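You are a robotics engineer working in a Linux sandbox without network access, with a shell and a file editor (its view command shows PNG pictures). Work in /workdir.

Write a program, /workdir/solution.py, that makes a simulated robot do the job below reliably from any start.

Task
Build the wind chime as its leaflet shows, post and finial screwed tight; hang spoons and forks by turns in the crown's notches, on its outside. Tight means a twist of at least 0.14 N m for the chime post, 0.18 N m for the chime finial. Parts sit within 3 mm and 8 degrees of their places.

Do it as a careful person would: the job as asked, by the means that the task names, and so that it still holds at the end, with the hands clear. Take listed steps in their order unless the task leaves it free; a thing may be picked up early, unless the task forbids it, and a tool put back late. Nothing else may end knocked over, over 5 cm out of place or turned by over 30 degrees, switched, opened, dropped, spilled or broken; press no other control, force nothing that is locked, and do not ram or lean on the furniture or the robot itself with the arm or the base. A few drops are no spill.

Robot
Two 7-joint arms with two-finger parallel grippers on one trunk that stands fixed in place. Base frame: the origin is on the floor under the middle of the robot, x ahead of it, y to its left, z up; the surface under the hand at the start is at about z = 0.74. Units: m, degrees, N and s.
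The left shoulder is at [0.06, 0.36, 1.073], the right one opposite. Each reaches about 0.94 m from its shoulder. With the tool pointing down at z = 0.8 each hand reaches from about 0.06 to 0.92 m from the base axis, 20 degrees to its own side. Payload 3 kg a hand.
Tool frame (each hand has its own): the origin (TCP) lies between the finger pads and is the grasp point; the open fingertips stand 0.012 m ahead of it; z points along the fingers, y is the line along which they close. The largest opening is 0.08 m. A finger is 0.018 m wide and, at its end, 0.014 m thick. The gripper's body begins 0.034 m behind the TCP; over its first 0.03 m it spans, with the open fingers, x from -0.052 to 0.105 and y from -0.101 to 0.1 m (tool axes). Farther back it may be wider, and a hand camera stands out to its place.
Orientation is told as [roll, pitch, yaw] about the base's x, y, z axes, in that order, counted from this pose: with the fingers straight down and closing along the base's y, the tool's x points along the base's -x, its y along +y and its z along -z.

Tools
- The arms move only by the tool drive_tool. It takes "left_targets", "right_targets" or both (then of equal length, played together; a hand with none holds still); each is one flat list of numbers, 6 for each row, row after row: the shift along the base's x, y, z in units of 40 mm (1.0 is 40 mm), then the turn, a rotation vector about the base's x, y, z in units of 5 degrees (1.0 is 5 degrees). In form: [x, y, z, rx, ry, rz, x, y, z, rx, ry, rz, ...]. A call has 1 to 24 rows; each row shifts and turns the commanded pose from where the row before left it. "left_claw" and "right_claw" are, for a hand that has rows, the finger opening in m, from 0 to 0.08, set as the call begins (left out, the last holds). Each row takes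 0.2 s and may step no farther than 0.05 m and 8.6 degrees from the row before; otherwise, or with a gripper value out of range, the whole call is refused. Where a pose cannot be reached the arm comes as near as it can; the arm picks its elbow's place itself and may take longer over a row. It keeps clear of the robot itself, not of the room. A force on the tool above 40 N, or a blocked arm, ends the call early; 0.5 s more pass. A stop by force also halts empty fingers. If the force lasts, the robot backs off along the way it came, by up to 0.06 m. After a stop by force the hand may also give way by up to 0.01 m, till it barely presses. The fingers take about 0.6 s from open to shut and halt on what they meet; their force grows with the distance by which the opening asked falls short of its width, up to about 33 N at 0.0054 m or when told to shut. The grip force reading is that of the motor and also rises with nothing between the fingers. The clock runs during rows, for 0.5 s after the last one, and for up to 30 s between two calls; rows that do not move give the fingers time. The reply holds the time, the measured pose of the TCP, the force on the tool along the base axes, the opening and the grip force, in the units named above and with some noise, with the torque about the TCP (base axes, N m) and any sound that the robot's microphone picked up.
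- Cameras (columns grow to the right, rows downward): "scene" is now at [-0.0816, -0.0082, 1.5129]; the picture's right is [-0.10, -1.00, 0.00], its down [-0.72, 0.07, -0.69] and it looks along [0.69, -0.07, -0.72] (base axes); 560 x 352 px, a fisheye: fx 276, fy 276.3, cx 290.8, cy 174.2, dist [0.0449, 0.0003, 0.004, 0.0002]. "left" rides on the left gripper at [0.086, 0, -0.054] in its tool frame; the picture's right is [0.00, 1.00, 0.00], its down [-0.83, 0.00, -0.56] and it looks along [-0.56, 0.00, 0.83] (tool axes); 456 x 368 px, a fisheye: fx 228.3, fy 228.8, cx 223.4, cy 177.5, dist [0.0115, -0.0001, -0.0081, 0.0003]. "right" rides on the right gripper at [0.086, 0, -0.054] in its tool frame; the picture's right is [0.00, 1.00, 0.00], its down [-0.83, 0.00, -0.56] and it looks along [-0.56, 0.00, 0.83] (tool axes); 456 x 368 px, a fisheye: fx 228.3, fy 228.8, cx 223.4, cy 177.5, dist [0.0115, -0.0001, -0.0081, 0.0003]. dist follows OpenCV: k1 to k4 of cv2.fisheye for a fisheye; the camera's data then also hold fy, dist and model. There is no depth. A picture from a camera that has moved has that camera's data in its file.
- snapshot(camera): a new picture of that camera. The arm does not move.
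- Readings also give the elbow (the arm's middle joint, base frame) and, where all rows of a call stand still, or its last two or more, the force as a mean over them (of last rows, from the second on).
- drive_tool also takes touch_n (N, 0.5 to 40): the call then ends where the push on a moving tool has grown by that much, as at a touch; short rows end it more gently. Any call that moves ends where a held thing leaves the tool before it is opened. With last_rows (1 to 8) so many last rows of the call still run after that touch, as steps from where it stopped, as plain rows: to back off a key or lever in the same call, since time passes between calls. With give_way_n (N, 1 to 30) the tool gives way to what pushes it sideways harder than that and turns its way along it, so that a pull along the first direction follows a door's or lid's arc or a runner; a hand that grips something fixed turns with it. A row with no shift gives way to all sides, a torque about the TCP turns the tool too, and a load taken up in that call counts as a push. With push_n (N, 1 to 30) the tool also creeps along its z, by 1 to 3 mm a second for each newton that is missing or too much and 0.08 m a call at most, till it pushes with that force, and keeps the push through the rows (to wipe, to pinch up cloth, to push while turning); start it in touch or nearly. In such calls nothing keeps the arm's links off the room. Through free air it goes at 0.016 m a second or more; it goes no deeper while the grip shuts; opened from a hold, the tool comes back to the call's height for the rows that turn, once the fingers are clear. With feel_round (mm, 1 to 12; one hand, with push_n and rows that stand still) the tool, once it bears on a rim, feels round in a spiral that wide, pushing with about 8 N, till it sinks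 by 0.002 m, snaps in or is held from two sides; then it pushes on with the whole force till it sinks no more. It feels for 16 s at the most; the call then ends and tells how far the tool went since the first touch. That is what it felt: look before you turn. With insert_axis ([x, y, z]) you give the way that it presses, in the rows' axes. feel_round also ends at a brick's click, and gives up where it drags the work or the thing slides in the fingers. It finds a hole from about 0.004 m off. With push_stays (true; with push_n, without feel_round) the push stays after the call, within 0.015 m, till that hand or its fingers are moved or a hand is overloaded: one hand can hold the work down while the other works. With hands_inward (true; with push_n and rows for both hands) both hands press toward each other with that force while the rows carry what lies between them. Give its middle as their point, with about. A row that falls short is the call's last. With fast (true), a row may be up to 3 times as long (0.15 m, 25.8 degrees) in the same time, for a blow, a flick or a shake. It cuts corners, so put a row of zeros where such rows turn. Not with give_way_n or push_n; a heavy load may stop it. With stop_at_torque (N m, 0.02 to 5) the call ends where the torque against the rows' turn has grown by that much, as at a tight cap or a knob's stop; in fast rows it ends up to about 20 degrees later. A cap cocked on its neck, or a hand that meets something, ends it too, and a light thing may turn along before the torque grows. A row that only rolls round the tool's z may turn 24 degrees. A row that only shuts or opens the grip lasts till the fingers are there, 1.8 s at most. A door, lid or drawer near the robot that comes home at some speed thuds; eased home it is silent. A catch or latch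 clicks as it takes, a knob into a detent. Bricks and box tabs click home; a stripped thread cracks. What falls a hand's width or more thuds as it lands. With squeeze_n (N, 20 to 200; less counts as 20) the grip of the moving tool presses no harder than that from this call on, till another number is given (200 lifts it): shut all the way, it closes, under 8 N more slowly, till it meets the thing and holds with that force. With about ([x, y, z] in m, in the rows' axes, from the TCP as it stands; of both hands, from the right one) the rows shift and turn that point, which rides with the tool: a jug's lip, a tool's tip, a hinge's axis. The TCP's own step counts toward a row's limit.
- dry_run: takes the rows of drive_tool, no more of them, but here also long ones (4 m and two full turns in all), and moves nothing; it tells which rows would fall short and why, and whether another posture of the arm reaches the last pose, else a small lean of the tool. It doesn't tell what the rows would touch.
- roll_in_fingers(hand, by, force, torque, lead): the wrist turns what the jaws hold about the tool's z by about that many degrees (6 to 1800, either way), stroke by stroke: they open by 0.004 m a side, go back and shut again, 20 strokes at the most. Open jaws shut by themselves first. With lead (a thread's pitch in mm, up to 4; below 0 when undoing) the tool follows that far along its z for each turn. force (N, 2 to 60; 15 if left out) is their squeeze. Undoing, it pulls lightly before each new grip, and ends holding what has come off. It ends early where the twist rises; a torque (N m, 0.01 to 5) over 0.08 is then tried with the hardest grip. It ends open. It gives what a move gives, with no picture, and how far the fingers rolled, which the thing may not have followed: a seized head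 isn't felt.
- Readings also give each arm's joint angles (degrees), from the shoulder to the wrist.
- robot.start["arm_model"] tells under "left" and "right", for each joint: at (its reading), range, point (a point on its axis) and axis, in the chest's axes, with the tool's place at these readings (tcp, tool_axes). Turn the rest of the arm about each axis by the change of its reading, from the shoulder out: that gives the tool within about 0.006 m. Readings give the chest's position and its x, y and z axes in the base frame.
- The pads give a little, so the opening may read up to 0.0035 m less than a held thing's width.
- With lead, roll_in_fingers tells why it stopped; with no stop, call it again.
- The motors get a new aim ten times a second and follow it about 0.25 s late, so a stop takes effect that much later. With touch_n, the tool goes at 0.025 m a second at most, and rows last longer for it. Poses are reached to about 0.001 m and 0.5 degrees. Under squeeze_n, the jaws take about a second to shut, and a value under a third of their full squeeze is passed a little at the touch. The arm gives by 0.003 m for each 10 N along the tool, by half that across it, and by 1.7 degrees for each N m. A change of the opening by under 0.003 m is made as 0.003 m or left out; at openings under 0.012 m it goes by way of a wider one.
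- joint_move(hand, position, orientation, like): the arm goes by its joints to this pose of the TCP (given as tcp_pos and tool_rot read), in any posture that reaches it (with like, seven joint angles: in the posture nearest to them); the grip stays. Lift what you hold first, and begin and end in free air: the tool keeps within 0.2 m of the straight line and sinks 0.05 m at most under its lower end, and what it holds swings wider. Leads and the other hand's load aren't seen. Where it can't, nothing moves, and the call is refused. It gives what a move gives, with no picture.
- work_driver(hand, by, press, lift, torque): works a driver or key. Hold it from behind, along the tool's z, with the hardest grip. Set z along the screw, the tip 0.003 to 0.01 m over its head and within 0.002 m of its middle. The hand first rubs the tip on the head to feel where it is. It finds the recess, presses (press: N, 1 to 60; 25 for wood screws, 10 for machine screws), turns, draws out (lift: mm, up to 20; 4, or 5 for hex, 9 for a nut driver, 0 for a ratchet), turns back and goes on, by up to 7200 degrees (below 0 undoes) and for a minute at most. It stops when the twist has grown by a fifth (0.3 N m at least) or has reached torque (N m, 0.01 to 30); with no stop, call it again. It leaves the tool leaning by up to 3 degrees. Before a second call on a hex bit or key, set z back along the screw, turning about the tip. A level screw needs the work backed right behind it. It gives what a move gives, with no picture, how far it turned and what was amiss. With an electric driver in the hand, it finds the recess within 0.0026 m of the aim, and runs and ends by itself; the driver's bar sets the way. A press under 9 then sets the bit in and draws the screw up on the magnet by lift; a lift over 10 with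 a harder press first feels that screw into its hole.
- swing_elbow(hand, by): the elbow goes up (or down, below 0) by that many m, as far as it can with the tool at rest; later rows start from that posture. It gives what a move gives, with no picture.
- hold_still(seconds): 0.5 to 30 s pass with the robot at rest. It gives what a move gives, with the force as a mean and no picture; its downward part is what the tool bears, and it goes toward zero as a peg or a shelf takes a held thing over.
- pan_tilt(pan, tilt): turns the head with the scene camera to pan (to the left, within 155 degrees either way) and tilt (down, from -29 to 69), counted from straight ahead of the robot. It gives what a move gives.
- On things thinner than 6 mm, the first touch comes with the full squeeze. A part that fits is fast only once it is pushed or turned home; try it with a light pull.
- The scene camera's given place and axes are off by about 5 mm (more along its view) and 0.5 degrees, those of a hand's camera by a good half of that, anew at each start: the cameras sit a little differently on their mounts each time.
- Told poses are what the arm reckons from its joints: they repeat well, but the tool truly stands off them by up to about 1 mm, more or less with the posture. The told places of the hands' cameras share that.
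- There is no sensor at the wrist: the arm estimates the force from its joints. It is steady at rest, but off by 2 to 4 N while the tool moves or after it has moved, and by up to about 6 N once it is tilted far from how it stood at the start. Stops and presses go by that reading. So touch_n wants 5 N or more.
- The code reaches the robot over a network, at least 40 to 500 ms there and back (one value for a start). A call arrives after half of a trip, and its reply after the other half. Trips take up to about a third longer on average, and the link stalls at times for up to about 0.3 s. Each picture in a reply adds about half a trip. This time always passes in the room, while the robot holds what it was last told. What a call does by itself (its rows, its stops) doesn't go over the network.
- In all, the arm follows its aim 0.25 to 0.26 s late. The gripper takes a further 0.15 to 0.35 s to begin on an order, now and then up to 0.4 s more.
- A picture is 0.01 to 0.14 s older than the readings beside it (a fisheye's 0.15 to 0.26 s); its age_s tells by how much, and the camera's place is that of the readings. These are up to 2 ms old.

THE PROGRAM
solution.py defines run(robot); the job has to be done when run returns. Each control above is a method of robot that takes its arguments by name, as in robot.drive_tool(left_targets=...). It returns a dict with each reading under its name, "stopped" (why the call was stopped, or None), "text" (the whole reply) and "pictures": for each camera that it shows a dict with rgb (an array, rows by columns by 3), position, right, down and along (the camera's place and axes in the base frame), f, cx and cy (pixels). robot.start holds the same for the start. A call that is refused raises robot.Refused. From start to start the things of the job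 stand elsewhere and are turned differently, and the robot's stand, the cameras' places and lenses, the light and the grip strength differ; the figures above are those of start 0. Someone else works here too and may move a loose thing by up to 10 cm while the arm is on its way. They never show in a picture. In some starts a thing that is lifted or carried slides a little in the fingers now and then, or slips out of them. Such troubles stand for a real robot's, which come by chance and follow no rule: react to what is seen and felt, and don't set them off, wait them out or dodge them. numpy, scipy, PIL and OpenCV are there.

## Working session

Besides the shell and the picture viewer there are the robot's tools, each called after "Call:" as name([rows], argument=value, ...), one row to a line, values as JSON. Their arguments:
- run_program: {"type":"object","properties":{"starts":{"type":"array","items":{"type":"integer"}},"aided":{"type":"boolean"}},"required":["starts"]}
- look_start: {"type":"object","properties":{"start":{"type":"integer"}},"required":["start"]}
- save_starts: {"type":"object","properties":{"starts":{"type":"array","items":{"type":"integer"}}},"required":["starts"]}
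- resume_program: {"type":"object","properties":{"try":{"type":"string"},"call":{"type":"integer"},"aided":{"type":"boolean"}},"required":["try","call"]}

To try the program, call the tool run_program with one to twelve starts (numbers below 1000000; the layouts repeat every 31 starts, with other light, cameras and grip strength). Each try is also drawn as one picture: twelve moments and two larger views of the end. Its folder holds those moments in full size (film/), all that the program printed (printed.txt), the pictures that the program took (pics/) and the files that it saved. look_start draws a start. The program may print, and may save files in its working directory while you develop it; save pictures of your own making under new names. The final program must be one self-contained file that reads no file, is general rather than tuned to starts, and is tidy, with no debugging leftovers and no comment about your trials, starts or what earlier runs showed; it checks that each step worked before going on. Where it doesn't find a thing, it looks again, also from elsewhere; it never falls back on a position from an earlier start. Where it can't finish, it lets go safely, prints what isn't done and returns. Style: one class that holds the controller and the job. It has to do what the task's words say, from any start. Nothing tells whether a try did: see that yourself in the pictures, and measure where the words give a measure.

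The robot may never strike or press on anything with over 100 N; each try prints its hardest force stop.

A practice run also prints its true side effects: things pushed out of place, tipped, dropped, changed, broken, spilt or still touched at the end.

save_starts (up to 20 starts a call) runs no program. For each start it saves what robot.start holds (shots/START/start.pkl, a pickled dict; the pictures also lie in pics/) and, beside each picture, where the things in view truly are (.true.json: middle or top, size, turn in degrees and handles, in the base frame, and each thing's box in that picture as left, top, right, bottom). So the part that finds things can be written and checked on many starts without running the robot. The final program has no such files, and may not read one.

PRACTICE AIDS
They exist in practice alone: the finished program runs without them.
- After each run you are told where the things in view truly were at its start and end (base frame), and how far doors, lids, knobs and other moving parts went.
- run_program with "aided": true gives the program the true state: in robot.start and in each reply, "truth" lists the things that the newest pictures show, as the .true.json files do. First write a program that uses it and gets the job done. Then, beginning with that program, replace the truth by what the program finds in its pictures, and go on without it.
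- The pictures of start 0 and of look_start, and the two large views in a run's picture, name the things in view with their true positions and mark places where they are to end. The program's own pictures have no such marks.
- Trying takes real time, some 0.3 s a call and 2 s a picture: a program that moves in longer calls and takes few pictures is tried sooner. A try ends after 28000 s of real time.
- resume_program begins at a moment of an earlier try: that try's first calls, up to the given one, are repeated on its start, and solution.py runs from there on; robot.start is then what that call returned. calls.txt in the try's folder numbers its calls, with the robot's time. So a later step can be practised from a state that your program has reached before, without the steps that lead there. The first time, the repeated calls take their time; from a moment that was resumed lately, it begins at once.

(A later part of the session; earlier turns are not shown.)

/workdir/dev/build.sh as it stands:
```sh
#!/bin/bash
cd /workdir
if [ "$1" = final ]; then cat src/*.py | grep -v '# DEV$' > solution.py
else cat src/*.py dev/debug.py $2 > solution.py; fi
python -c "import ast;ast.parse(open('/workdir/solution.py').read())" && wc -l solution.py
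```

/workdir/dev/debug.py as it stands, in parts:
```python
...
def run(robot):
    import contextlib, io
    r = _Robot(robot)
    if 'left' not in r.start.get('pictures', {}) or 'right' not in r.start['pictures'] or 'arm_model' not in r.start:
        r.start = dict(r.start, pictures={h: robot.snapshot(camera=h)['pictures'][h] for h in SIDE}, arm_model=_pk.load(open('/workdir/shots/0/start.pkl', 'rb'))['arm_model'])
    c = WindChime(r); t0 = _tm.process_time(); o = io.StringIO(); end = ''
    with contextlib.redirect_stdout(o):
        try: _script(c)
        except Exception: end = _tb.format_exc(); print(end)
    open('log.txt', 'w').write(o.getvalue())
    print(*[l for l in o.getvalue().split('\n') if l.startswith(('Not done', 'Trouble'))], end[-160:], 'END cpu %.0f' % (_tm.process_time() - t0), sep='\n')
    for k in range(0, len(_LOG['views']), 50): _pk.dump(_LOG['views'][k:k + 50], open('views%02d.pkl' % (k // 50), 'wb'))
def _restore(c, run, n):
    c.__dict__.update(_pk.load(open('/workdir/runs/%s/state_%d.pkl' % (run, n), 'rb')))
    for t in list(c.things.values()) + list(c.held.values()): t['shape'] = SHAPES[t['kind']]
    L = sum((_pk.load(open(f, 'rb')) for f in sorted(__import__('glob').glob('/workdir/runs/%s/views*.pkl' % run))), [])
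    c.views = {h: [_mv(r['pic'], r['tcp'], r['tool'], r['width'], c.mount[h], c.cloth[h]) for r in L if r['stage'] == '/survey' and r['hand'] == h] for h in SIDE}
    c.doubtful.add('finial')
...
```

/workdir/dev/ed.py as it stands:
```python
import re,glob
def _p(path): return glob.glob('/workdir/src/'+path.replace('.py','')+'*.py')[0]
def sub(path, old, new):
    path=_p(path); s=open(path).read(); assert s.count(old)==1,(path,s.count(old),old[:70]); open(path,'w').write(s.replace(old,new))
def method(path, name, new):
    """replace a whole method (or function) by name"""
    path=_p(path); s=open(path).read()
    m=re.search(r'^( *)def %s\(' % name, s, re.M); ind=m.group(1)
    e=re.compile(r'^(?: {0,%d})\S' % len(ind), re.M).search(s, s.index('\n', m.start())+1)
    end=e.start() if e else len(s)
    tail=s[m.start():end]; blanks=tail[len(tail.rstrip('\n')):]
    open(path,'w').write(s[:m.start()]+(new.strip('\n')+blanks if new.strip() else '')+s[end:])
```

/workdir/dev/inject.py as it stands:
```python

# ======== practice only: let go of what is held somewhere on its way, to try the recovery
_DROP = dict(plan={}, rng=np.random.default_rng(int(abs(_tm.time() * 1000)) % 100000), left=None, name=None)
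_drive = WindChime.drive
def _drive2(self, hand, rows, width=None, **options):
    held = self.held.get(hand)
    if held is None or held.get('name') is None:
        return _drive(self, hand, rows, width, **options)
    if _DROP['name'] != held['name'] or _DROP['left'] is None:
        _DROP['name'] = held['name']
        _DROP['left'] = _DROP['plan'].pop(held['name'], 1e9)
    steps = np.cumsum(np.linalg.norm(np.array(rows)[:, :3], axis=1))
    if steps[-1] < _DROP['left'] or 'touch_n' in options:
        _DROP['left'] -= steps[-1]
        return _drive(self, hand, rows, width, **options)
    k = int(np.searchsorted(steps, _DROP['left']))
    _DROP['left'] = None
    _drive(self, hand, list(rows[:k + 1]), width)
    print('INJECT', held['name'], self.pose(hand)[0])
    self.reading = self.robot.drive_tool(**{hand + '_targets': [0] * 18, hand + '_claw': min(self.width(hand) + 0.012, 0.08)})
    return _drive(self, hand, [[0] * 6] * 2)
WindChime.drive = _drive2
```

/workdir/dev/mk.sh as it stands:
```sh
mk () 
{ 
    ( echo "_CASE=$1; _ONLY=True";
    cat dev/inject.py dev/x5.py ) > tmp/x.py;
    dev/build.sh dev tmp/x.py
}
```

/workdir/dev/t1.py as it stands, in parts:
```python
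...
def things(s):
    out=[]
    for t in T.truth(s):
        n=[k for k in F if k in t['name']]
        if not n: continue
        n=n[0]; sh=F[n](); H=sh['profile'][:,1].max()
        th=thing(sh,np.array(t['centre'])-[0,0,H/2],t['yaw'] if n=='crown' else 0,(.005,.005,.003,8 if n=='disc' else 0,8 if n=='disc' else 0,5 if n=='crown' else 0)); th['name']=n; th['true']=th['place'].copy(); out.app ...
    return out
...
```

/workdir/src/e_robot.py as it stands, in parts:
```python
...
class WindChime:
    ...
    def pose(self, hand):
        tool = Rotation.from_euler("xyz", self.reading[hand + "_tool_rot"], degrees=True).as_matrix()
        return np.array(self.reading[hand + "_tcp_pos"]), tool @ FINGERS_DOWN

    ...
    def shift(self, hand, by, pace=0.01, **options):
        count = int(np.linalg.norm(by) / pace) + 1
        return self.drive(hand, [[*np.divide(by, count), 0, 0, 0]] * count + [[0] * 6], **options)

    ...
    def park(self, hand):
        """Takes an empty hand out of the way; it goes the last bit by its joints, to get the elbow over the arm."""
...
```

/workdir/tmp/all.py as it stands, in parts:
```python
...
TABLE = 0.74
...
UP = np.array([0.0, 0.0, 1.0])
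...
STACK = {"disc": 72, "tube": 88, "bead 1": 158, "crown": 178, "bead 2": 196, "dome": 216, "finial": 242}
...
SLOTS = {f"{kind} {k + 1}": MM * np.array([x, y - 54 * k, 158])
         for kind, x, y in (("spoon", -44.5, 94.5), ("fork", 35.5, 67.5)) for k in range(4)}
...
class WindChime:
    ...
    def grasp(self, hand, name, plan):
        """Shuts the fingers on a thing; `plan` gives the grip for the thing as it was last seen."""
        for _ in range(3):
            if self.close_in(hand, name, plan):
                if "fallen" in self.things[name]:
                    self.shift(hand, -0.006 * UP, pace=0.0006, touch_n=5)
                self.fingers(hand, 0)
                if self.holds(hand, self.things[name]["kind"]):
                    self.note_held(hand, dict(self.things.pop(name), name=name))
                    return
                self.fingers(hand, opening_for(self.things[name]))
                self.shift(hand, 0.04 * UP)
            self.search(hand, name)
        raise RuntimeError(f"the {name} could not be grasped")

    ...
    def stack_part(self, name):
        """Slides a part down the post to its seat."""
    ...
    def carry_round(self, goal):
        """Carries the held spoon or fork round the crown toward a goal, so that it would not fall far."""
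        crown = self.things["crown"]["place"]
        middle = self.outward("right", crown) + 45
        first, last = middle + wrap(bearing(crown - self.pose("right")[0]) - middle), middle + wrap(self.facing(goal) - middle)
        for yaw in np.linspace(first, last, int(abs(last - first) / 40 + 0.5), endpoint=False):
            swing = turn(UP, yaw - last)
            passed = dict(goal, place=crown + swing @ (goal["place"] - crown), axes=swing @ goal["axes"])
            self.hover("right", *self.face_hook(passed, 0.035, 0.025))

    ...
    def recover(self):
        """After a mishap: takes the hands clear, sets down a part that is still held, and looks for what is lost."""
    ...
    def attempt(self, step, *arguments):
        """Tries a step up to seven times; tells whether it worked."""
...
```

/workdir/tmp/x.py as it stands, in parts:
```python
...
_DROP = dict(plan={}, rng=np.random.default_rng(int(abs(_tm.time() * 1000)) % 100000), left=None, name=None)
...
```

```bash
cd /workdir; cat > dev/x5.py <<'EOF'
def _try(c, step, *a, n=4):
    for again in range(n):
        try:
            if again: c.recover()
            step(*a); return True
        except (RuntimeError, ValueError, LookupError, c.robot.Refused) as e:
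            print('Trouble:', e)
            if not isinstance(e, RuntimeError): print(_tb.format_exc())
            if 'not to be found' in str(e) or 'out of reach' in str(e): break
    return False
def _script(c):
    run, n, plan = _CASE
    _restore(c, run, n)
    _DROP['plan'].update(plan)
    for name in SLOTS:
        if name in c.built: continue
        if name not in plan and _ONLY: break
        if not _try(c, c.hang, name):
            c.lost.clear()
            if c.held: break
            print('Not done:', name); c.recover()
    c.park('right')
EOF
mk(){ (echo "_CASE=$1; _ONLY=True"; cat dev/inject.py dev/x5.py) > tmp/x.py; dev/build.sh dev tmp/x.py; }; declare -f mk > dev/mk.sh; mk "('036_start56',671,{'spoon 4':0.33})"
```

```text
2116 solution.py
```

Call:
resume_program(try="036_start56", call=671, aided=true)

```text
start 56: the program ran to its end; ended at 1775 s after 127 calls; force stops 0; side effects: none; picture: runs/041_start56/film.png
truly, at the start (base frame, m): chime foot middle [0.824, -0.085, 0.757], turned -128.0 degrees; clapper disc middle [0.6, 0.336, 0.753], turned 51.0 degrees; copper tube middle [0.775, 0.265, 0.783], turned -90.0 degrees; chime bead middle [0.691, 0.367, 0.75], turned -118.0 degrees; copper crown middle [0.8, 0.14, 0.757], turned -90.0 degrees; chime bead middle [0.6, 0.234, 0.758], turned 2.0 degrees; chime dome middle [0.677, 0.189, 0.761], turned -8.0 degrees; chime spoon middle [0.663, -0.264, 0.831], turned -91.0 degrees; chime fork middle [0.742, -0.293, 0.831], turned -91.0 degrees; chime spoon middle [0.662, -0.318, 0.831], turned -91.0 degrees; chime fork middle [0.741, -0.347, 0.831], turned -91.0 degrees; chime spoon middle [0.661, -0.372, 0.831], turned -91.0 degrees; chime fork middle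 [0.741, -0.401, 0.831], turned -91.0 degrees; chime spoon middle [0.66, -0.426, 0.831], turned -91.0 degrees; chime fork middle [0.74, -0.455, 0.831], turned -91.0 degrees; chime post middle [0.845, 0.265, 0.864], turned -90.0 degrees
truly, at the end (base frame, m): chime foot middle [0.606, -0.032, 0.757], turned -178.0 degrees; clapper disc middle [0.607, -0.033, 0.82], turned 2.0 degrees; copper tube middle [0.606, -0.033, 0.863], turned 180.0 degrees; chime bead middle [0.607, -0.032, 0.908], turned -160.0 degrees; copper crown middle [0.606, -0.032, 0.927], turned -104.0 degrees; chime bead middle [0.606, -0.032, 0.946], turned -31.0 degrees; chime dome middle [0.607, -0.033, 0.969], turned -25.0 degrees; chime spoon middle [0.539, -0.015, 0.884], turned -104.0 degrees; chime fork middle [0.742, -0.293, 0.831], turned -91.0 degrees; chime spoon middle [0.589, -0.099, 0.884], turned -14.0 degrees; chime fork middle [0.741, -0.347, 0.831], turned -91.0 degrees; chime spoon middle [0.675, -0.049, 0.884], turned 76.0 degrees; chime fork middle [0.74, -0.401, 0.831], turned -91.0 degrees; chime spoon middle [0.623, 0.036, 0.884], turned 166.0 degrees; chime fork middle [0.739, -0.455, 0.831], turned -91.0 degrees; chime post middle [0.606, -0.032, 0.878], turned -162.0 degrees
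Trouble: the spoon 4 slipped out of the fingers

END cpu 10
```

```bash
cd /workdir; sed -n '/INJECT/,$p' runs/041_start56/log.txt | grep -v " view " | sed 's/np.float64//g; s/ Tz [-0-9.]*//; s/drive //' | awk '/pick_up/{p=1} p||!/^      \./' | cut -c1-150 | head -120
```

```text
INJECT spoon 4 [ 0.6376 -0.1974  0.9718]
    >> 20 heard: thud, thud
Trouble: the spoon 4 slipped out of the fingers
#21 recover
 #21 back_off left
 #21 back_off right
 #21 park left
 #21 park right
 #24 find_lost
  #24 find_hanging spoon 4
   #27 seen_hanging spoon 4 .
  hung [-0.      2.6275  7.4858] [ 0.0123 -0.0071  0.9999] 0.23
   #32 seen_hanging spoon 4 .
  hung [ 0.      0.1057 -0.2765] [0.0291 0.0024 0.9996] 0.13
  #33 search right spoon 4
   #33 find_fallen spoon 4
    #33 look_round right [0.6379, -0.1963, 0.97]
    #40 fallen_pieces spoon 4 [0.6379, -0.1963, 0.74] 0.2
  guess [ 0.5501 -0.2007  0.742 ] 1.02 ((2.565142351102324), (83.25750640642362))
    #40 look_round right [0.5501, -0.2007, 0.832]
    #51 fallen_pieces spoon 4 [0.5501, -0.2007, 0.742] 0.04
  fallen [ 0.5488 -0.2011  0.7408] 0.93 ((2.5888776994598715), (83.62120078819888))
#51 hang spoon 4
 #51 pick_up spoon 4
  #51 grasp right spoon 4 .
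   #51 close_in right spoon 4 .
    #51 study spoon 4
      .52 r t1625 [0.4867, -0.2036, 0.9324] [0.0, -8.1, 2.2] F [0.9, -1.2, -0.8] w 0.0798 0.1 q 14 -5 7 150 -4 27 22
      .53 r t1627 [0.4873, -0.204, 0.8228] [-0.2, -7.9, 2.7] F [0.5, 0.4, 0.5] w 0.0798 0.1 q 15 13 3 150 -17 10 32
  close spoon 4 [ 0.4792 -0.2045  0.7488] [-0.993 -0.044  0.106] 0.72
      .55 r t1629 [0.4915, -0.2039, 0.7844] [0.2, -8.2, 2.5] F [0.8, -0.8, -0.2] w 0.03 0.0 q 18 21 -1 148 -21 4 35
  close spoon 4 [ 0.4794 -0.2044  0.7486] [-0.993 -0.044  0.11 ] 0.68
      .57 r t1632 [0.4915, -0.204, 0.7553] [-0.3, -8.1, 2.6] F [0.4, -0.5, -1.7] w 0.03 0.1 q 22 26 -5 146 -22 0 37
  close spoon 4 [ 0.4801 -0.2044  0.7464] [-0.994 -0.045  0.096] 0.64
      .59 r t1634 [0.4924, -0.2041, 0.7526] [0.3, -7.6, 2.5] F [0.3, 0.4, -1.5] w 0.03 0.1 q 20 27 -3 145 -21 0 36
      .60 r t1635 [0.4924, -0.2042, 0.7526] [0.3, -7.7, 2.5] F [0.4, 0.2, -1.5] w 0.03 0.1 q 20 27 -3 145 -21 0 36
      .61 r t1636 [0.4914, -0.204, 0.7526] [0.3, -7.7, 2.5] F [0.7, -0.2, -1.4] w 0.03 0.2 q 20 27 -4 145 -21 0 36
      .62 r t1638 [0.4914, -0.204, 0.7526] [0.3, -7.7, 2.5] F [0.7, -0.3, -1.4] w 0.03 0.1 q 20 27 -4 145 -21 0 36
      .63 r t1641 [0.4921, -0.2039, 0.7481] [0.3, -7.7, 2.5] F [1.0, -0.1, -0.2] w 0.03 0.1 q 20 28 -4 145 -21 0 36
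      .64 r t1643 [0.4922, -0.2039, 0.7476] [0.3, -7.6, 2.5] F [1.3, -0.1, -0.2] w 0.0139 41.3 q 20 28 -4 145 -21 0 36
      .65 r t1645 [0.4922, -0.2039, 0.7598] [0.3, -7.6, 2.5] F [1.1, 0.1, -0.1] w 0.0139 40.8 q 19 26 -3 146 -21 1 36
  #65 draw_out right
      .66 r t1646 [0.4921, -0.2038, 0.7597] [0.3, -7.6, 2.5] F [1.0, 0.1, -0.2] w 0.0139 40.9 q 19 26 -3 146 -21 1 36
 #66 regrip spoon 4
      .67 r t1652 [0.4912, -0.2037, 1.0405] [-0.2, -7.6, 2.6] F [0.3, -0.4, -1.1] w 0.0139 41.5 q 11 -17 9 144 0 46 18
      .68 r t1654 [0.4916, -0.2035, 1.099] [-0.2, -7.6, 2.6] F [-0.1, 0.1, -1.3] w 0.0139 40.8 q 11 -21 9 138 1 55 17
      .69 r t1660 [0.5475, -0.0863, 1.0987] [-0.1, -17.1, 96.3] F [0.2, -1.3, -1.0] w 0.0139 40.5 q 26 -2 -1 119 19 59 -81
      .70 r t1661 [0.5493, -0.0814, 1.0991] [0.3, -17.2, 99.9] F [0.1, -1.1, 0.0] w 0.0139 40.7 q 26 -1 -1 117 19 61 -84
  #70 hand_over right left spoon's end (-80,17)
      .71 l t1663 [0.4199, 0.4495, 1.1798] [0.0, -0.1, 0.0] F [-0.5, 0.8, -1.2] w 0.0433 0.0 q -13 -34 -1 136 0 79 -14
      .72 l t1667 [0.5148, 0.115, 1.1794] [0.1, -17.2, -80.1] F [-0.2, 2.8, -1.7] w 0.0433 0.0 q 18 -14 5 121 17 64 -63
      .73 l t1668 [0.5595, 0.0343, 1.1558] [-0.2, -16.7, -79.8] F [0.3, 2.7, -0.2] w 0.0433 0.1 q 21 0 9 109 15 61 -56
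      .75 l t1670 [0.5305, 0.0235, 1.137] [0.3, -16.9, -80.3] F [-0.3, 1.2, -1.0] w 0.0433 0.0 q 22 -3 10 116 16 56 -55
  passed [-1.4  1.4  0. ] [-0.8  2.5  0.4] 0.37
      .77 l t1674 [0.5324, 0.0124, 1.1038] [-0.3, -17.3, -80.1] F [0.1, 2.4, 0.4] w 0.0433 0.1 q 22 0 11 118 16 52 -56
      .78 l t1675 [0.5326, 0.0139, 1.1039] [-0.3, -17.3, -80.1] F [1.0, 0.7, 0.6] w 0.0433 0.0 q 22 -1 11 118 16 52 -56
      .79 l t1676 [0.5335, 0.0124, 1.1039] [-0.4, -17.3, -80.1] F [0.9, 1.3, -0.4] w 0.0433 0.0 q 22 0 11 118 16 52 -56
      .80 l t1677 [0.5324, 0.013, 1.103] [-0.3, -17.3, -80.2] F [0.6, 1.0, -1.7] w 0.0433 0.0 q 22 0 11 118 16 52 -56
      .81 l t1679 [0.5325, 0.0137, 1.1028] [-0.3, -17.3, -80.1] F [0.1, 1.6, -1.2] w 0.0273 41.3 q 22 0 11 118 16 52 -56
      .82 r t1682 [0.5493, -0.0813, 1.099] [0.2, -17.2, 100.4] F [0.4, 0.6, -0.1] w 0.0447 0.0 q 26 -1 -1 117 19 61 -84
      .83 r t1683 [0.5535, -0.1046, 1.1748] [0.2, -17.2, 100.4] F [1.3, -1.2, -0.7] w 0.0447 0.1 q 24 -4 -2 109 18 72 -84
      .84 r t1685 [0.5674, -0.1835, 1.1756] [0.2, -17.2, 100.4] F [1.8, -0.5, 0.2] w 0.0447 0.0 q 20 -6 -7 111 17 75 -91
      .85 l t1688 [0.5347, 0.0081, 1.0386] [-0.1, -55.5, -79.8] F [0.1, 3.0, 0.6] w 0.0273 40.9 q 22 2 8 131 85 39 -117
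  #85 hand_over left right spoon (100.2,55.87)
      .86 r t1690 [0.5756, -0.2193, 1.1761] [0.0, -55.8, 99.8] F [0.3, 1.4, 1.5] w 0.0298 0.0 q 14 -1 -17 113 54 87 -115
      .87 r t1691 [0.5745, -0.2192, 1.1404] [0.0, -55.7, 100.4] F [-0.2, 0.3, -0.1] w 0.0298 0.0 q 14 0 -17 116 54 85 -119
      .88 r t1693 [0.5277, -0.1246, 1.1278] [-0.2, -56.3, 100.5] F [0.2, 0.8, 1.2] w 0.0298 0.0 q 20 -6 -10 126 59 73 -116
      .90 r t1695 [0.5555, -0.1039, 1.1162] [0.1, -55.8, 100.3] F [0.3, 0.2, 1.3] w 0.0298 0.0 q 21 0 -9 121 60 72 -115
  passed [-0.2  0.3  0.1] [-1.6  0.  -0.6] 0.5
      .92 r t1698 [0.5494, -0.0748, 1.0973] [0.1, -55.8, 100.2] F [-0.7, -1.1, 0.8] w 0.0298 0.1 q 23 1 -7 122 63 68 -116
      .93 r t1700 [0.5494, -0.0749, 1.0975] [0.0, -55.8, 100.3] F [-0.5, -1.0, 0.8] w 0.0137 41.2 q 22 1 -7 122 63 68 -116
      .94 l t1702 [0.5346, 0.0081, 1.0387] [-0.1, -55.5, -79.8] F [0.2, 2.8, -0.4] w 0.0454 0.1 q 22 2 8 131 85 39 -117
      .95 l t1704 [0.523, 0.0734, 1.0846] [-0.1, -55.5, -79.8] F [1.2, 2.1, -1.0] w 0.0454 0.1 q 18 -9 5 137 76 46 -112
      .96 l t1706 [0.5095, 0.1522, 1.0842] [-0.1, -55.5, -79.8] F [0.2, 2.0, -1.0] w 0.0454 0.1 q 13 -15 -1 143 71 53 -114
  #96 park left
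      .97 l t1710 [0.4992, 0.3398, 1.0847] [0.3, 0.1, 0.1] F [-0.4, 1.9, -1.1] w 0.0454 0.0 q -29 -22 29 137 12 63 -7
      .98 l t1711 [0.5003, 0.3393, 1.07] [-0.2, 0.2, 0.0] F [-0.2, 1.1, -1.8] w 0.0454 0.0 q -29 -21 29 138 12 61 -7
      .99 joint l t1713 [0.4204, 0.4501, 1.0499] [0.1, -0.1, -0.2] F [1.2, 1.2, -1.1] w 0.0454 0.0 q -14 -30 0 152 0 58 -14
 #99 carry_round .
      .100 r t1718 [0.5198, -0.0968, 1.0984] [-0.3, -1.4, 36.3] F [1.5, 0.2, -0.2] w 0.0137 40.7 q 16 -5 13 121 1 63 -7
      .101 r t1721 [0.5198, -0.0962, 0.9711] [0.0, -1.6, 35.8] F [-0.6, -0.5, 0.3] w 0.0137 41.0 q 16 4 14 130 -1 44 -5
      .102 r t1725 [0.5897, -0.1393, 0.9727] [0.1, -1.4, 80.4] F [0.8, 1.1, -0.2] w 0.0137 41.1 q 10 11 13 120 -2 48 -57
      .103 r t1728 [0.6681, -0.1218, 0.9725] [-0.2, -1.2, 124.2] F [-0.5, 0.2, -0.6] w 0.0137 41.0 q 6 25 17 101 -7 56 -99
      .104 r t1732 [0.714, -0.0547, 0.972] [0.3, -1.7, 167.9] F [0.4, -0.2, -1.3] w 0.0137 41.3 q 9 39 21 78 -14 67 -136
      .105 r t1735 [0.7003, 0.0262, 0.9723] [0.0, -1.6, -147.7] F [0.3, -2.0, -0.3] w 0.0137 40.9 q 13 47 28 67 -21 72 -172
 #105 sight_notch spoon 4
      .106 r t1738 [0.6997, 0.0256, 1.0772] [0.0, -1.6, -147.7] F [1.2, -1.7, -0.7] w 0.0137 41.0 q 15 45 29 54 -20 86 -174
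      .107 r t1741 [0.6032, 0.0741, 1.0776] [-0.1, -1.3, -104.0] F [-0.5, -0.3, -0.8] w 0.0137 40.5 q 10 33 40 78 -22 78 -206
      .108 r t1744 [0.6034, 0.0739, 0.9723] [-0.1, -1.3, -104.0] F [0.1, 1.1, -0.3] w 0.0137 41.1 q 10 38 38 87 -25 65 -203
  crown [ 0.6064 -0.0304  0.9177] 30.1 0.5
      .110 r t1746 [0.6299, 0.0618, 0.9685] [-0.1, -1.9, -104.8] F [1.2, 0.5, -1.6] w 0.0137 41.6 q 10 41 36 82 -26 67 -205
  crown [ 0.6065 -0.0312  0.9174] 30.6 0.53
 #111 hook_on .
  #111 check_held right
  held [ 0.1  0.  -1.5] [ 0.6 -0.3 -0.8] 0.62
      .113 r t1750 [0.6251, 0.041, 0.9684] [-0.1, -1.8, -104.8] F [0.1, -0.9, -0.5] w 0.0137 40.8 q 7 38 37 87 -25 65 -206
      .114 r t1751 [0.6249, 0.0407, 0.967] [-0.1, -1.9, -104.8] F [-0.3, -1.3, -0.2] w 0.0137 41.4 q 7 38 37 88 -25 65 -206
      .115 r t1752 [0.6248, 0.0399, 0.9686] [-0.1, -1.8, -104.8] F [0.2, -1.1, -1.0] w 0.0137 41.4 q 6 37 37 88 -25 65 -206
      .116 r t1753 [0.6249, 0.041, 0.967] [-0.1, -1.8, -104.8] F [0.9, -1.3, -0.6] w 0.0137 40.7 q 7 38 37 88 -25 65 -206
      .117 r t1756 [0.6245, 0.0411, 0.9482] [0.0, -1.8, -104.8] F [0.4, -0.6, 2.9] w 0.0137 41.7 q 7 39 36 88 -26 63 -205
  hook [-0.4497 -0.4333 -0.5553]
  #117 release right
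      .118 r t1758 [0.6246, 0.0406, 0.9475] [0.0, -1.8, -104.8] F [0.3, -1.0, 1.1] w 0.0277 0.1 q 7 39 36 88 -26 63 -205
      .119 r t1760 [0.6267, 0.05, 0.9779] [0.0, -1.8, -104.8] F [0.5, -0.3, 0.6] w 0.0277 0.1 q 8 38 37 85 -25 67 -206
 #119 seen_hanging spoon 4 .
  hung [ 0.     -0.4353  0.5063] [-0.0143 -0.0528  0.9985] 0.7
#120 park right
      .121 r t1762 [0.6268, 0.0505, 1.0702] [-0.1, -1.8, -104.8] F [1.9, 0.4, -0.1] w 0.0277 0.0 q 8 35 39 77 -22 78 -208
      .122 r t1768 [0.5456, -0.2043, 1.0697] [0.3, -1.1, 89.7] F [0.4, -0.5, -0.7] w 0.0277 0.0 q -6 -7 22 126 4 60 -75
      .123 r t1772 [0.5015, -0.3425, 1.0696] [0.4, -0.2, 0.0] F [-0.4, -0.3, -1.4] w 0.0277 0.0 q -19 -19 20 138 8 60 -4
      .124 r t1773 [0.4997, -0.3396, 1.0695] [-0.1, -0.1, 0.1] F [-0.1, -1.2, -0.4] w 0.0277 0.1 q -18 -20 20 139 8 60 -4
      .125 joint r t1775 [0.4197, -0.4503, 1.0501] [0.1, 0.1, -0.1] F [0.3, 1.3, -1.3] w 0.0277 0.1 q -14 -30 0 152 0 59 -14
```

```bash
cd /workdir/dev; cat > e84.py <<'EOF'
from ed import *
sub('f_job', 'int(abs(last - first) / 40 + 0.5), endpoint=False):', 'int(abs(last - first) / 40) + 2):')
sub('f_job', '''                if "fallen" in self.things[name]:
                    self.shift(hand, -0.006 * UP, pace=0.0006, touch_n=5)
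''', '''                if name in SLOTS and self.pose(hand)[0][2] < TABLE + 0.03:
                    self.shift(hand, -0.006 * UP, pace=0.0006, touch_n=5)
''')
EOF
python e84.py; cat > x6.py <<'EOF'
def _script(c):
    steps = [c.survey, c.place_foot, c.fit_post] + [lambda n=n: c.stack_part(n) for n in list(STACK)[:-1]] + [c.fit_finial, c.count_notches]
    for s in steps:
        if not c.attempt(s): return
    rng = _DROP['rng']
    for k, name in enumerate(SLOTS):
        if rng.uniform() < 0.7: _DROP['plan'][name] = rng.uniform(0.02, 0.55)
        ok = _try(c, c.hang, name, n=5); _DROP['plan'].clear(); _DROP['left'] = None
        if not ok:
            c.lost.clear(); print('Not done:', name)
            if c.held: break
            c.recover()
    c.park('right')
EOF
cd ..; (cat dev/inject.py; sed -n '1,/return False/p' dev/x5.py; cat dev/x6.py) > tmp/x.py; dev/build.sh dev tmp/x.py; sed -i "s/if l.startswith(('Not done', 'Trouble'))\]/if l.startswith(('Not done', 'Trouble')) and 'slipped' not in l]/" dev/debug.py; dev/build.sh dev tmp/x.py
```

```text
2116 solution.py
2116 solution.py
```

Call:
run_program(starts=[67,68,69,70,71,72], aided=true)

```text
start 67: the program ran to its end; ended at 2805 s after 1369 calls; force stops 0; side effects: chime spoon0 on the floor; picture: runs/042_start67/film.png
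truly, at the start (base frame, m): chime foot middle [0.763, -0.027, 0.757], turned 87.0 degrees; clapper disc middle [0.596, 0.314, 0.756], turned -95.0 degrees; copper tube middle [0.772, 0.337, 0.783], turned -75.0 degrees; chime bead middle [0.672, 0.237, 0.758], turned 16.0 degrees; copper crown middle [0.827, 0.222, 0.757], turned -75.0 degrees; chime bead middle [0.716, 0.298, 0.758], turned -102.0 degrees; chime dome middle [0.708, 0.165, 0.761], turned -75.0 degrees; chime spoon middle [0.715, -0.178, 0.831], turned -95.0 degrees; chime fork middle [0.793, -0.212, 0.831], turned -95.0 degrees; chime spoon middle [0.711, -0.231, 0.831], turned -95.0 degrees; chime fork middle [0.788, -0.266, 0.831], turned -95.0 degrees; chime spoon middle [0.706, -0.285, 0.831], turned -95.0 degrees; chime fork middle [0.783, -0.32, 0.831], turned -95.0 degrees; chime spoon middle [0.701, -0.339, 0.831], turned -95.0 degrees; chime fork middle [0.779, -0.374, 0.831], turned -95.0 degrees; chime post middle [0.839, 0.355, 0.864], turned -75.0 degrees
truly, at the end (base frame, m): chime foot middle [0.602, 0.008, 0.757], turned 92.0 degrees; clapper disc middle [0.602, 0.008, 0.82], turned 140.0 degrees; copper tube middle [0.602, 0.007, 0.863], turned -180.0 degrees; chime bead middle [0.602, 0.008, 0.946], turned -7.0 degrees; copper crown middle [0.602, 0.008, 0.927], turned -102.0 degrees; chime bead middle [0.601, 0.008, 0.908], turned -132.0 degrees; chime dome middle [0.602, 0.007, 0.969], turned -103.0 degrees; chime spoon middle [0.377, 0.063, 0.005], turned -68.0 degrees; chime fork middle [0.751, -0.036, 0.746], turned -75.0 degrees; chime spoon middle [0.667, -0.111, 0.749], turned 30.0 degrees; chime fork middle [0.696, -0.174, 0.753], turned -39.0 degrees; chime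 spoon middle [0.618, -0.186, 0.746], turned -95.0 degrees; chime fork middle [0.704, -0.085, 0.745], turned -128.0 degrees; chime spoon middle [0.617, 0.076, 0.884], turned 168.0 degrees; chime fork middle [0.734, -0.335, 0.811], turned -95.0 degrees; chime post middle [0.602, 0.008, 0.878], turned -116.0 degrees
Trouble: the spoon 1 is not to be found
Not done: spoon 1
Trouble: the spoon 2 is not to be found
Not done: spoon 2
Trouble: the spoon 3 is out of reach
Not done: spoon 3
Trouble: the fork 1 is out of reach
Not done: fork 1
Trouble: the fork 2 is out of reach
Not done: fork 2
Trouble: the fork 3 is out of reach
Not done: fork 3
Trouble: the fork 4 could not be grasped
Trouble: the fork 4 could not be grasped
Trouble: the fork 4 could not be grasped
Trouble: the fork 4 could not be grasped
Not done: fork 4

END cpu 313

start 68: the program ran to its end; ended at 3043 s after 1361 calls; force stops 0; side effects: chime spoon0 on the floor; chime spoon1 on the floor; picture: runs/042_start68/film.png
truly, at the start (base frame, m): chime foot middle [0.772, -0.114, 0.757], turned 113.0 degrees; clapper disc middle [0.594, 0.221, 0.756], turned -23.0 degrees; copper tube middle [0.775, 0.215, 0.783], turned -90.0 degrees; chime bead middle [0.645, 0.321, 0.75], turned -67.0 degrees; copper crown middle [0.8, 0.09, 0.757], turned -90.0 degrees; chime bead middle [0.681, 0.142, 0.758], turned -108.0 degrees; chime dome middle [0.67, 0.065, 0.761], turned -90.0 degrees; chime spoon middle [0.675, -0.307, 0.831], turned -64.0 degrees; chime fork middle [0.759, -0.298, 0.831], turned -64.0 degrees; chime spoon middle [0.698, -0.356, 0.831], turned -64.0 degrees; chime fork middle [0.783, -0.347, 0.831], turned -64.0 degrees; chime spoon middle [0.722, -0.405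, 0.831], turned -64.0 degrees; chime fork middle [0.806, -0.396, 0.831], turned -64.0 degrees; chime spoon middle [0.745, -0.454, 0.831], turned -64.0 degrees; chime fork middle [0.829, -0.444, 0.831], turned -64.0 degrees; chime post middle [0.845, 0.215, 0.864], turned -90.0 degrees
truly, at the end (base frame, m): chime foot middle [0.604, -0.083, 0.757], turned 55.0 degrees; clapper disc middle [0.604, -0.083, 0.82], turned -47.0 degrees; copper tube middle [0.603, -0.083, 0.863], turned 177.0 degrees; chime bead middle [0.604, -0.083, 0.946], turned -106.0 degrees; copper crown middle [0.604, -0.083, 0.927], turned -108.0 degrees; chime bead middle [0.604, -0.083, 0.908], turned -108.0 degrees; chime dome middle [0.604, -0.083, 0.969], turned -64.0 degrees; chime spoon middle [0.388, -0.309, 0.005], turned -35.0 degrees; chime fork middle [0.572, -0.021, 0.884], turned -153.0 degrees; chime spoon middle [0.394, -0.252, 0.015], turned 45.0 degrees; chime fork middle [0.705, -0.297, 0.811], turned -64.0 degrees; chime spoon middle [0.668, -0.103, 0.884], turned 73.0 degrees; chime fork middle [0.635, -0.143, 0.884], turned 26.0 degrees; chime spoon middle [0.625, -0.018, 0.884], turned 162.0 degrees; chime fork middle [0.611, -0.227, 0.746], turned 155.0 degrees; chime post middle [0.604, -0.083, 0.878], turned -167.0 degrees
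Trouble: the spoon 1 is not to be found
Not done: spoon 1
Trouble: the spoon 2 is not to be found
Not done: spoon 2
Trouble: the spoon 3 is not down in its notch
Trouble: the fork 2 is out of reach
Not done: fork 2
Trouble: the fork 4 is out of reach
Not done: fork 4

END cpu 172

start 69: the program ran to its end; ended at 2487 s after 1252 calls; force stops 0; side effects: chime fork2 is still touched; picture: runs/042_start69/film.png
truly, at the start (base frame, m): chime foot middle [0.757, -0.097, 0.757], turned 97.0 degrees; clapper disc middle [0.635, 0.278, 0.756], turned 57.0 degrees; copper tube middle [0.775, 0.265, 0.783], turned -90.0 degrees; chime bead middle [0.718, 0.265, 0.758], turned -90.0 degrees; copper crown middle [0.8, 0.14, 0.757], turned -90.0 degrees; chime bead middle [0.564, 0.18, 0.75], turned 32.0 degrees; chime dome middle [0.67, 0.115, 0.761], turned -90.0 degrees; chime spoon middle [0.667, -0.238, 0.831], turned -83.0 degrees; chime fork middle [0.75, -0.255, 0.831], turned -83.0 degrees; chime spoon middle [0.674, -0.291, 0.831], turned -83.0 degrees; chime fork middle [0.757, -0.309, 0.831], turned -83.0 degrees; chime spoon middle [0.68, -0.345, 0.831], turned -83.0 degrees; chime fork middle [0.763, -0.363, 0.831], turned -83.0 degrees; chime spoon middle [0.687, -0.398, 0.831], turned -83.0 degrees; chime fork middle [0.77, -0.416, 0.831], turned -83.0 degrees; chime post middle [0.845, 0.265, 0.864], turned -90.0 degrees
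truly, at the end (base frame, m): chime foot middle [0.606, -0.025, 0.757], turned 94.0 degrees; clapper disc middle [0.606, -0.026, 0.82], turned 48.0 degrees; copper tube middle [0.606, -0.025, 0.863], turned -176.0 degrees; chime bead middle [0.606, -0.025, 0.908], turned -69.0 degrees; copper crown middle [0.607, -0.026, 0.927], turned -104.0 degrees; chime dome middle [0.606, -0.025, 0.969], turned -34.0 degrees; chime spoon middle [0.538, -0.009, 0.884], turned -103.0 degrees; chime fork middle [0.57, 0.035, 0.884], turned -148.0 degrees; chime spoon middle [0.59, -0.093, 0.884], turned -15.0 degrees; chime fork middle [0.664, -0.217, 0.752], turned -4.0 degrees; chime spoon middle [0.674, -0.042, 0.884], turned 75.0 degrees; chime fork middle [0.542, -0.04, 1.075], turned 12.0 degrees; chime spoon middle [0.624, 0.042, 0.884], turned 166.0 degrees; chime fork middle [0.629, -0.447, 0.831], turned -111.0 degrees; chime finial middle [0.606, -0.025, 0.998], turned -134.0 degrees; cutlery stand middle [0.626, -0.345, 0.809], turned -111.0 degrees
Trouble: the fork 2 is out of reach
Not done: fork 2
Trouble: the left hand misses the fork 3
Trouble: the left hand misses the fork 3
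Trouble: the left hand misses the fork 3
Trouble: the left hand misses the fork 3
Not done: fork 3

END cpu 86

start 70: the program ran to its end; ended at 2981 s after 1350 calls; force stops 1, the hardest at 45 N; side effects: none; picture: runs/042_start70/film.png
truly, at the start (base frame, m): chime foot middle [0.771, -0.024, 0.757], turned -60.0 degrees; clapper disc middle [0.592, 0.292, 0.756], turned 14.0 degrees; copper tube middle [0.775, 0.315, 0.783], turned -90.0 degrees; chime bead middle [0.688, 0.401, 0.75], turned 133.0 degrees; copper crown middle [0.8, 0.19, 0.757], turned -90.0 degrees; chime bead middle [0.618, 0.428, 0.75], turned 60.0 degrees; chime dome middle [0.67, 0.165, 0.761], turned -90.0 degrees; chime spoon middle [0.733, -0.225, 0.831], turned -109.0 degrees; chime fork middle [0.799, -0.277, 0.831], turned -109.0 degrees; chime spoon middle [0.715, -0.276, 0.831], turned -109.0 degrees; chime fork middle [0.782, -0.328, 0.831], turned -109.0 degrees; chime spoon middle [0.698, -0.327, 0.831], turned -109.0 degrees; chime fork middle [0.764, -0.379, 0.831], turned -109.0 degrees; chime spoon middle [0.68, -0.378, 0.831], turned -109.0 degrees; chime fork middle [0.746, -0.43, 0.831], turned -109.0 degrees; chime post middle [0.845, 0.315, 0.864], turned -90.0 degrees
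truly, at the end (base frame, m): chime foot middle [0.602, 0.001, 0.757], turned -67.0 degrees; clapper disc middle [0.602, 0.002, 0.82], turned 14.0 degrees; copper tube middle [0.602, 0.002, 0.863], turned -171.0 degrees; chime bead middle [0.602, 0.002, 0.946], turned 62.0 degrees; copper crown middle [0.603, 0.002, 0.927], turned -83.0 degrees; chime bead middle [0.602, 0.001, 0.908], turned 39.0 degrees; chime dome middle [0.602, 0.002, 0.969], turned -39.0 degrees; chime spoon middle [0.666, -0.088, 0.745], turned 72.0 degrees; chime fork middle [0.742, -0.132, 0.745], turned 31.0 degrees; chime spoon middle [0.644, -0.181, 0.746], turned -10.0 degrees; chime fork middle [0.69, -0.189, 0.746], turned 144.0 degrees; chime spoon middle [0.672, 0.009, 0.884], turned 96.0 degrees; chime fork middle [0.748, -0.277, 0.811], turned -108.0 degrees; chime spoon middle [0.617, -0.232, 0.745], turned -101.0 degrees; chime fork middle [0.647, 0.057, 0.884], turned 142.0 degrees; chime post middle [0.602, 0.001, 0.878], turned -119.0 degrees
Trouble: the right hand met something
Trouble: the right hand met something
Trouble: the right hand met something
Trouble: the right hand met something
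Not done: spoon 1
Trouble: the spoon 2 is out of reach
Not done: spoon 2
Trouble: the spoon 4 is out of reach
Not done: spoon 4
Trouble: the fork 1 is out of reach
Not done: fork 1
Trouble: the right hand met something
Trouble: the right hand met something
Trouble: the right hand met something
Trouble: the right hand met something
Not done: fork 2
Trouble: the fork 3 could not be grasped
Trouble: the fork 3 could not be grasped
Trouble: the fork 3 could not be grasped
Trouble: the fork 3 could not be grasped
Not done: fork 3

END cpu 287

start 71: the program ran to its end; ended at 4033 s after 2063 calls; force stops 0; side effects: chime fork0 on the floor; chime spoon2 is still touched; picture: runs/042_start71/film.png
truly, at the start (base frame, m): chime foot middle [0.712, -0.096, 0.757], turned -179.0 degrees; clapper disc middle [0.581, 0.291, 0.756], turned 46.0 degrees; copper tube middle [0.775, 0.265, 0.783], turned -90.0 degrees; chime bead middle [0.69, 0.344, 0.75], turned -158.0 degrees; copper crown middle [0.8, 0.14, 0.757], turned -90.0 degrees; chime bead middle [0.582, 0.19, 0.758], turned -122.0 degrees; chime dome middle [0.67, 0.115, 0.761], turned -90.0 degrees; chime spoon middle [0.69, -0.239, 0.831], turned -112.0 degrees; chime fork middle [0.753, -0.295, 0.831], turned -112.0 degrees; chime spoon middle [0.669, -0.289, 0.831], turned -112.0 degrees; chime fork middle [0.733, -0.345, 0.831], turned -112.0 degrees; chime spoon middle [0.649, -0.339, 0.831], turned -112.0 degrees; chime fork middle [0.713, -0.395, 0.831], turned -112.0 degrees; chime spoon middle [0.629, -0.389, 0.831], turned -112.0 degrees; chime fork middle [0.693, -0.445, 0.831], turned -112.0 degrees; chime post middle [0.845, 0.265, 0.864], turned -90.0 degrees
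truly, at the end (base frame, m): chime foot middle [0.632, -0.027, 0.757], turned 143.0 degrees; clapper disc middle [0.632, -0.027, 0.82], turned -87.0 degrees; copper tube middle [0.632, -0.027, 0.863], turned -172.0 degrees; chime bead middle [0.632, -0.026, 0.908], turned -121.0 degrees; copper crown middle [0.632, -0.027, 0.927], turned -103.0 degrees; chime bead middle [0.632, -0.026, 0.946], turned -96.0 degrees; chime dome middle [0.632, -0.027, 0.969], turned -15.0 degrees; chime spoon middle [0.595, 0.033, 0.884], turned -148.0 degrees; chime fork middle [0.345, 0.125, 0.005], turned 16.0 degrees; chime spoon middle [0.572, -0.064, 0.884], turned -59.0 degrees; chime fork middle [0.731, -0.233, 0.812], turned -112.0 degrees; chime spoon middle [0.451, 0.459, 1.046], turned 63.0 degrees; chime fork middle [0.668, -0.378, 0.811], turned -112.0 degrees; chime spoon middle [0.535, -0.369, 0.739], turned 116.0 degrees; chime fork middle [0.754, -0.172, 0.746], turned -116.0 degrees; chime post middle [0.632, -0.027, 0.878], turned -153.0 degrees
Trouble: the right hand met something
Trouble: the spoon 3 is not to be found
Not done: spoon 3
Trouble: the spoon 4 could not be grasped
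Trouble: the spoon 4 could not be grasped
Trouble: the spoon 4 could not be grasped
Trouble: the spoon 4 could not be grasped
Not done: spoon 4
Trouble: the fork 1 is not to be found
Not done: fork 1
Trouble: the fork 2 is not to be found
Not done: fork 2
Trouble: the fork 3 could not be grasped
Trouble: the fork 3 is not to be found
Not done: fork 3
Trouble: the fork 4 is out of reach
Not done: fork 4

END cpu 406

start 72: the program ran to its end; ended at 2808 s after 1184 calls; force stops 0; side effects: none; picture: runs/042_start72/film.png
truly, at the start (base frame, m): chime foot middle [0.761, -0.163, 0.757], turned -170.0 degrees; clapper disc middle [0.66, 0.146, 0.756], turned -139.0 degrees; copper tube middle [0.825, 0.165, 0.783], turned -90.0 degrees; chime bead middle [0.768, 0.165, 0.758], turned -90.0 degrees; copper crown middle [0.85, 0.04, 0.757], turned -90.0 degrees; chime bead middle [0.738, 0.245, 0.75], turned -52.0 degrees; chime dome middle [0.72, 0.015, 0.761], turned -90.0 degrees; chime spoon middle [0.748, -0.343, 0.831], turned -117.0 degrees; chime fork middle [0.806, -0.405, 0.831], turned -117.0 degrees; chime spoon middle [0.723, -0.391, 0.831], turned -117.0 degrees; chime fork middle [0.781, -0.453, 0.831], turned -117.0 degrees; chime spoon middle [0.698, -0.439, 0.831], turned -117.0 degrees; chime fork middle [0.756, -0.501, 0.831], turned -117.0 degrees; chime spoon middle [0.673, -0.487, 0.831], turned -117.0 degrees; chime fork middle [0.731, -0.549, 0.831], turned -117.0 degrees; chime post middle [0.895, 0.165, 0.864], turned -90.0 degrees
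truly, at the end (base frame, m): chime foot middle [0.646, -0.124, 0.757], turned 113.0 degrees; clapper disc middle [0.646, -0.124, 0.82], turned 133.0 degrees; copper tube middle [0.647, -0.124, 0.863], turned 175.0 degrees; chime bead middle [0.647, -0.124, 0.946], turned -78.0 degrees; copper crown middle [0.647, -0.124, 0.927], turned -109.0 degrees; chime bead middle [0.646, -0.124, 0.908], turned -24.0 degrees; chime dome middle [0.647, -0.124, 0.969], turned -65.0 degrees; chime spoon middle [0.69, -0.234, 0.745], turned -118.0 degrees; chime fork middle [0.768, -0.282, 0.746], turned 43.0 degrees; chime spoon middle [0.645, -0.312, 0.745], turned 1.0 degrees; chime fork middle [0.708, -0.317, 0.752], turned 115.0 degrees; chime spoon middle [0.678, -0.186, 0.884], turned 26.0 degrees; chime fork middle [0.757, -0.396, 0.811], turned -118.0 degrees; chime spoon middle [0.629, -0.314, 0.746], turned 67.0 degrees; chime fork middle [0.713, -0.145, 0.884], turned 72.0 degrees; chime post middle [0.646, -0.124, 0.878], turned 166.0 degrees
Trouble: the spoon 1 is out of reach
Not done: spoon 1
Trouble: the spoon 2 is out of reach
Not done: spoon 2
Trouble: the spoon 4 is out of reach
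Not done: spoon 4
Trouble: the fork 1 is out of reach
Not done: fork 1
Trouble: the fork 2 is out of reach
Not done: fork 2
Trouble: the fork 3 could not be grasped
Trouble: the fork 3 could not be grasped
Trouble: the fork 3 could not be grasped
Trouble: the fork 3 could not be grasped
Not done: fork 3

END cpu 278
```

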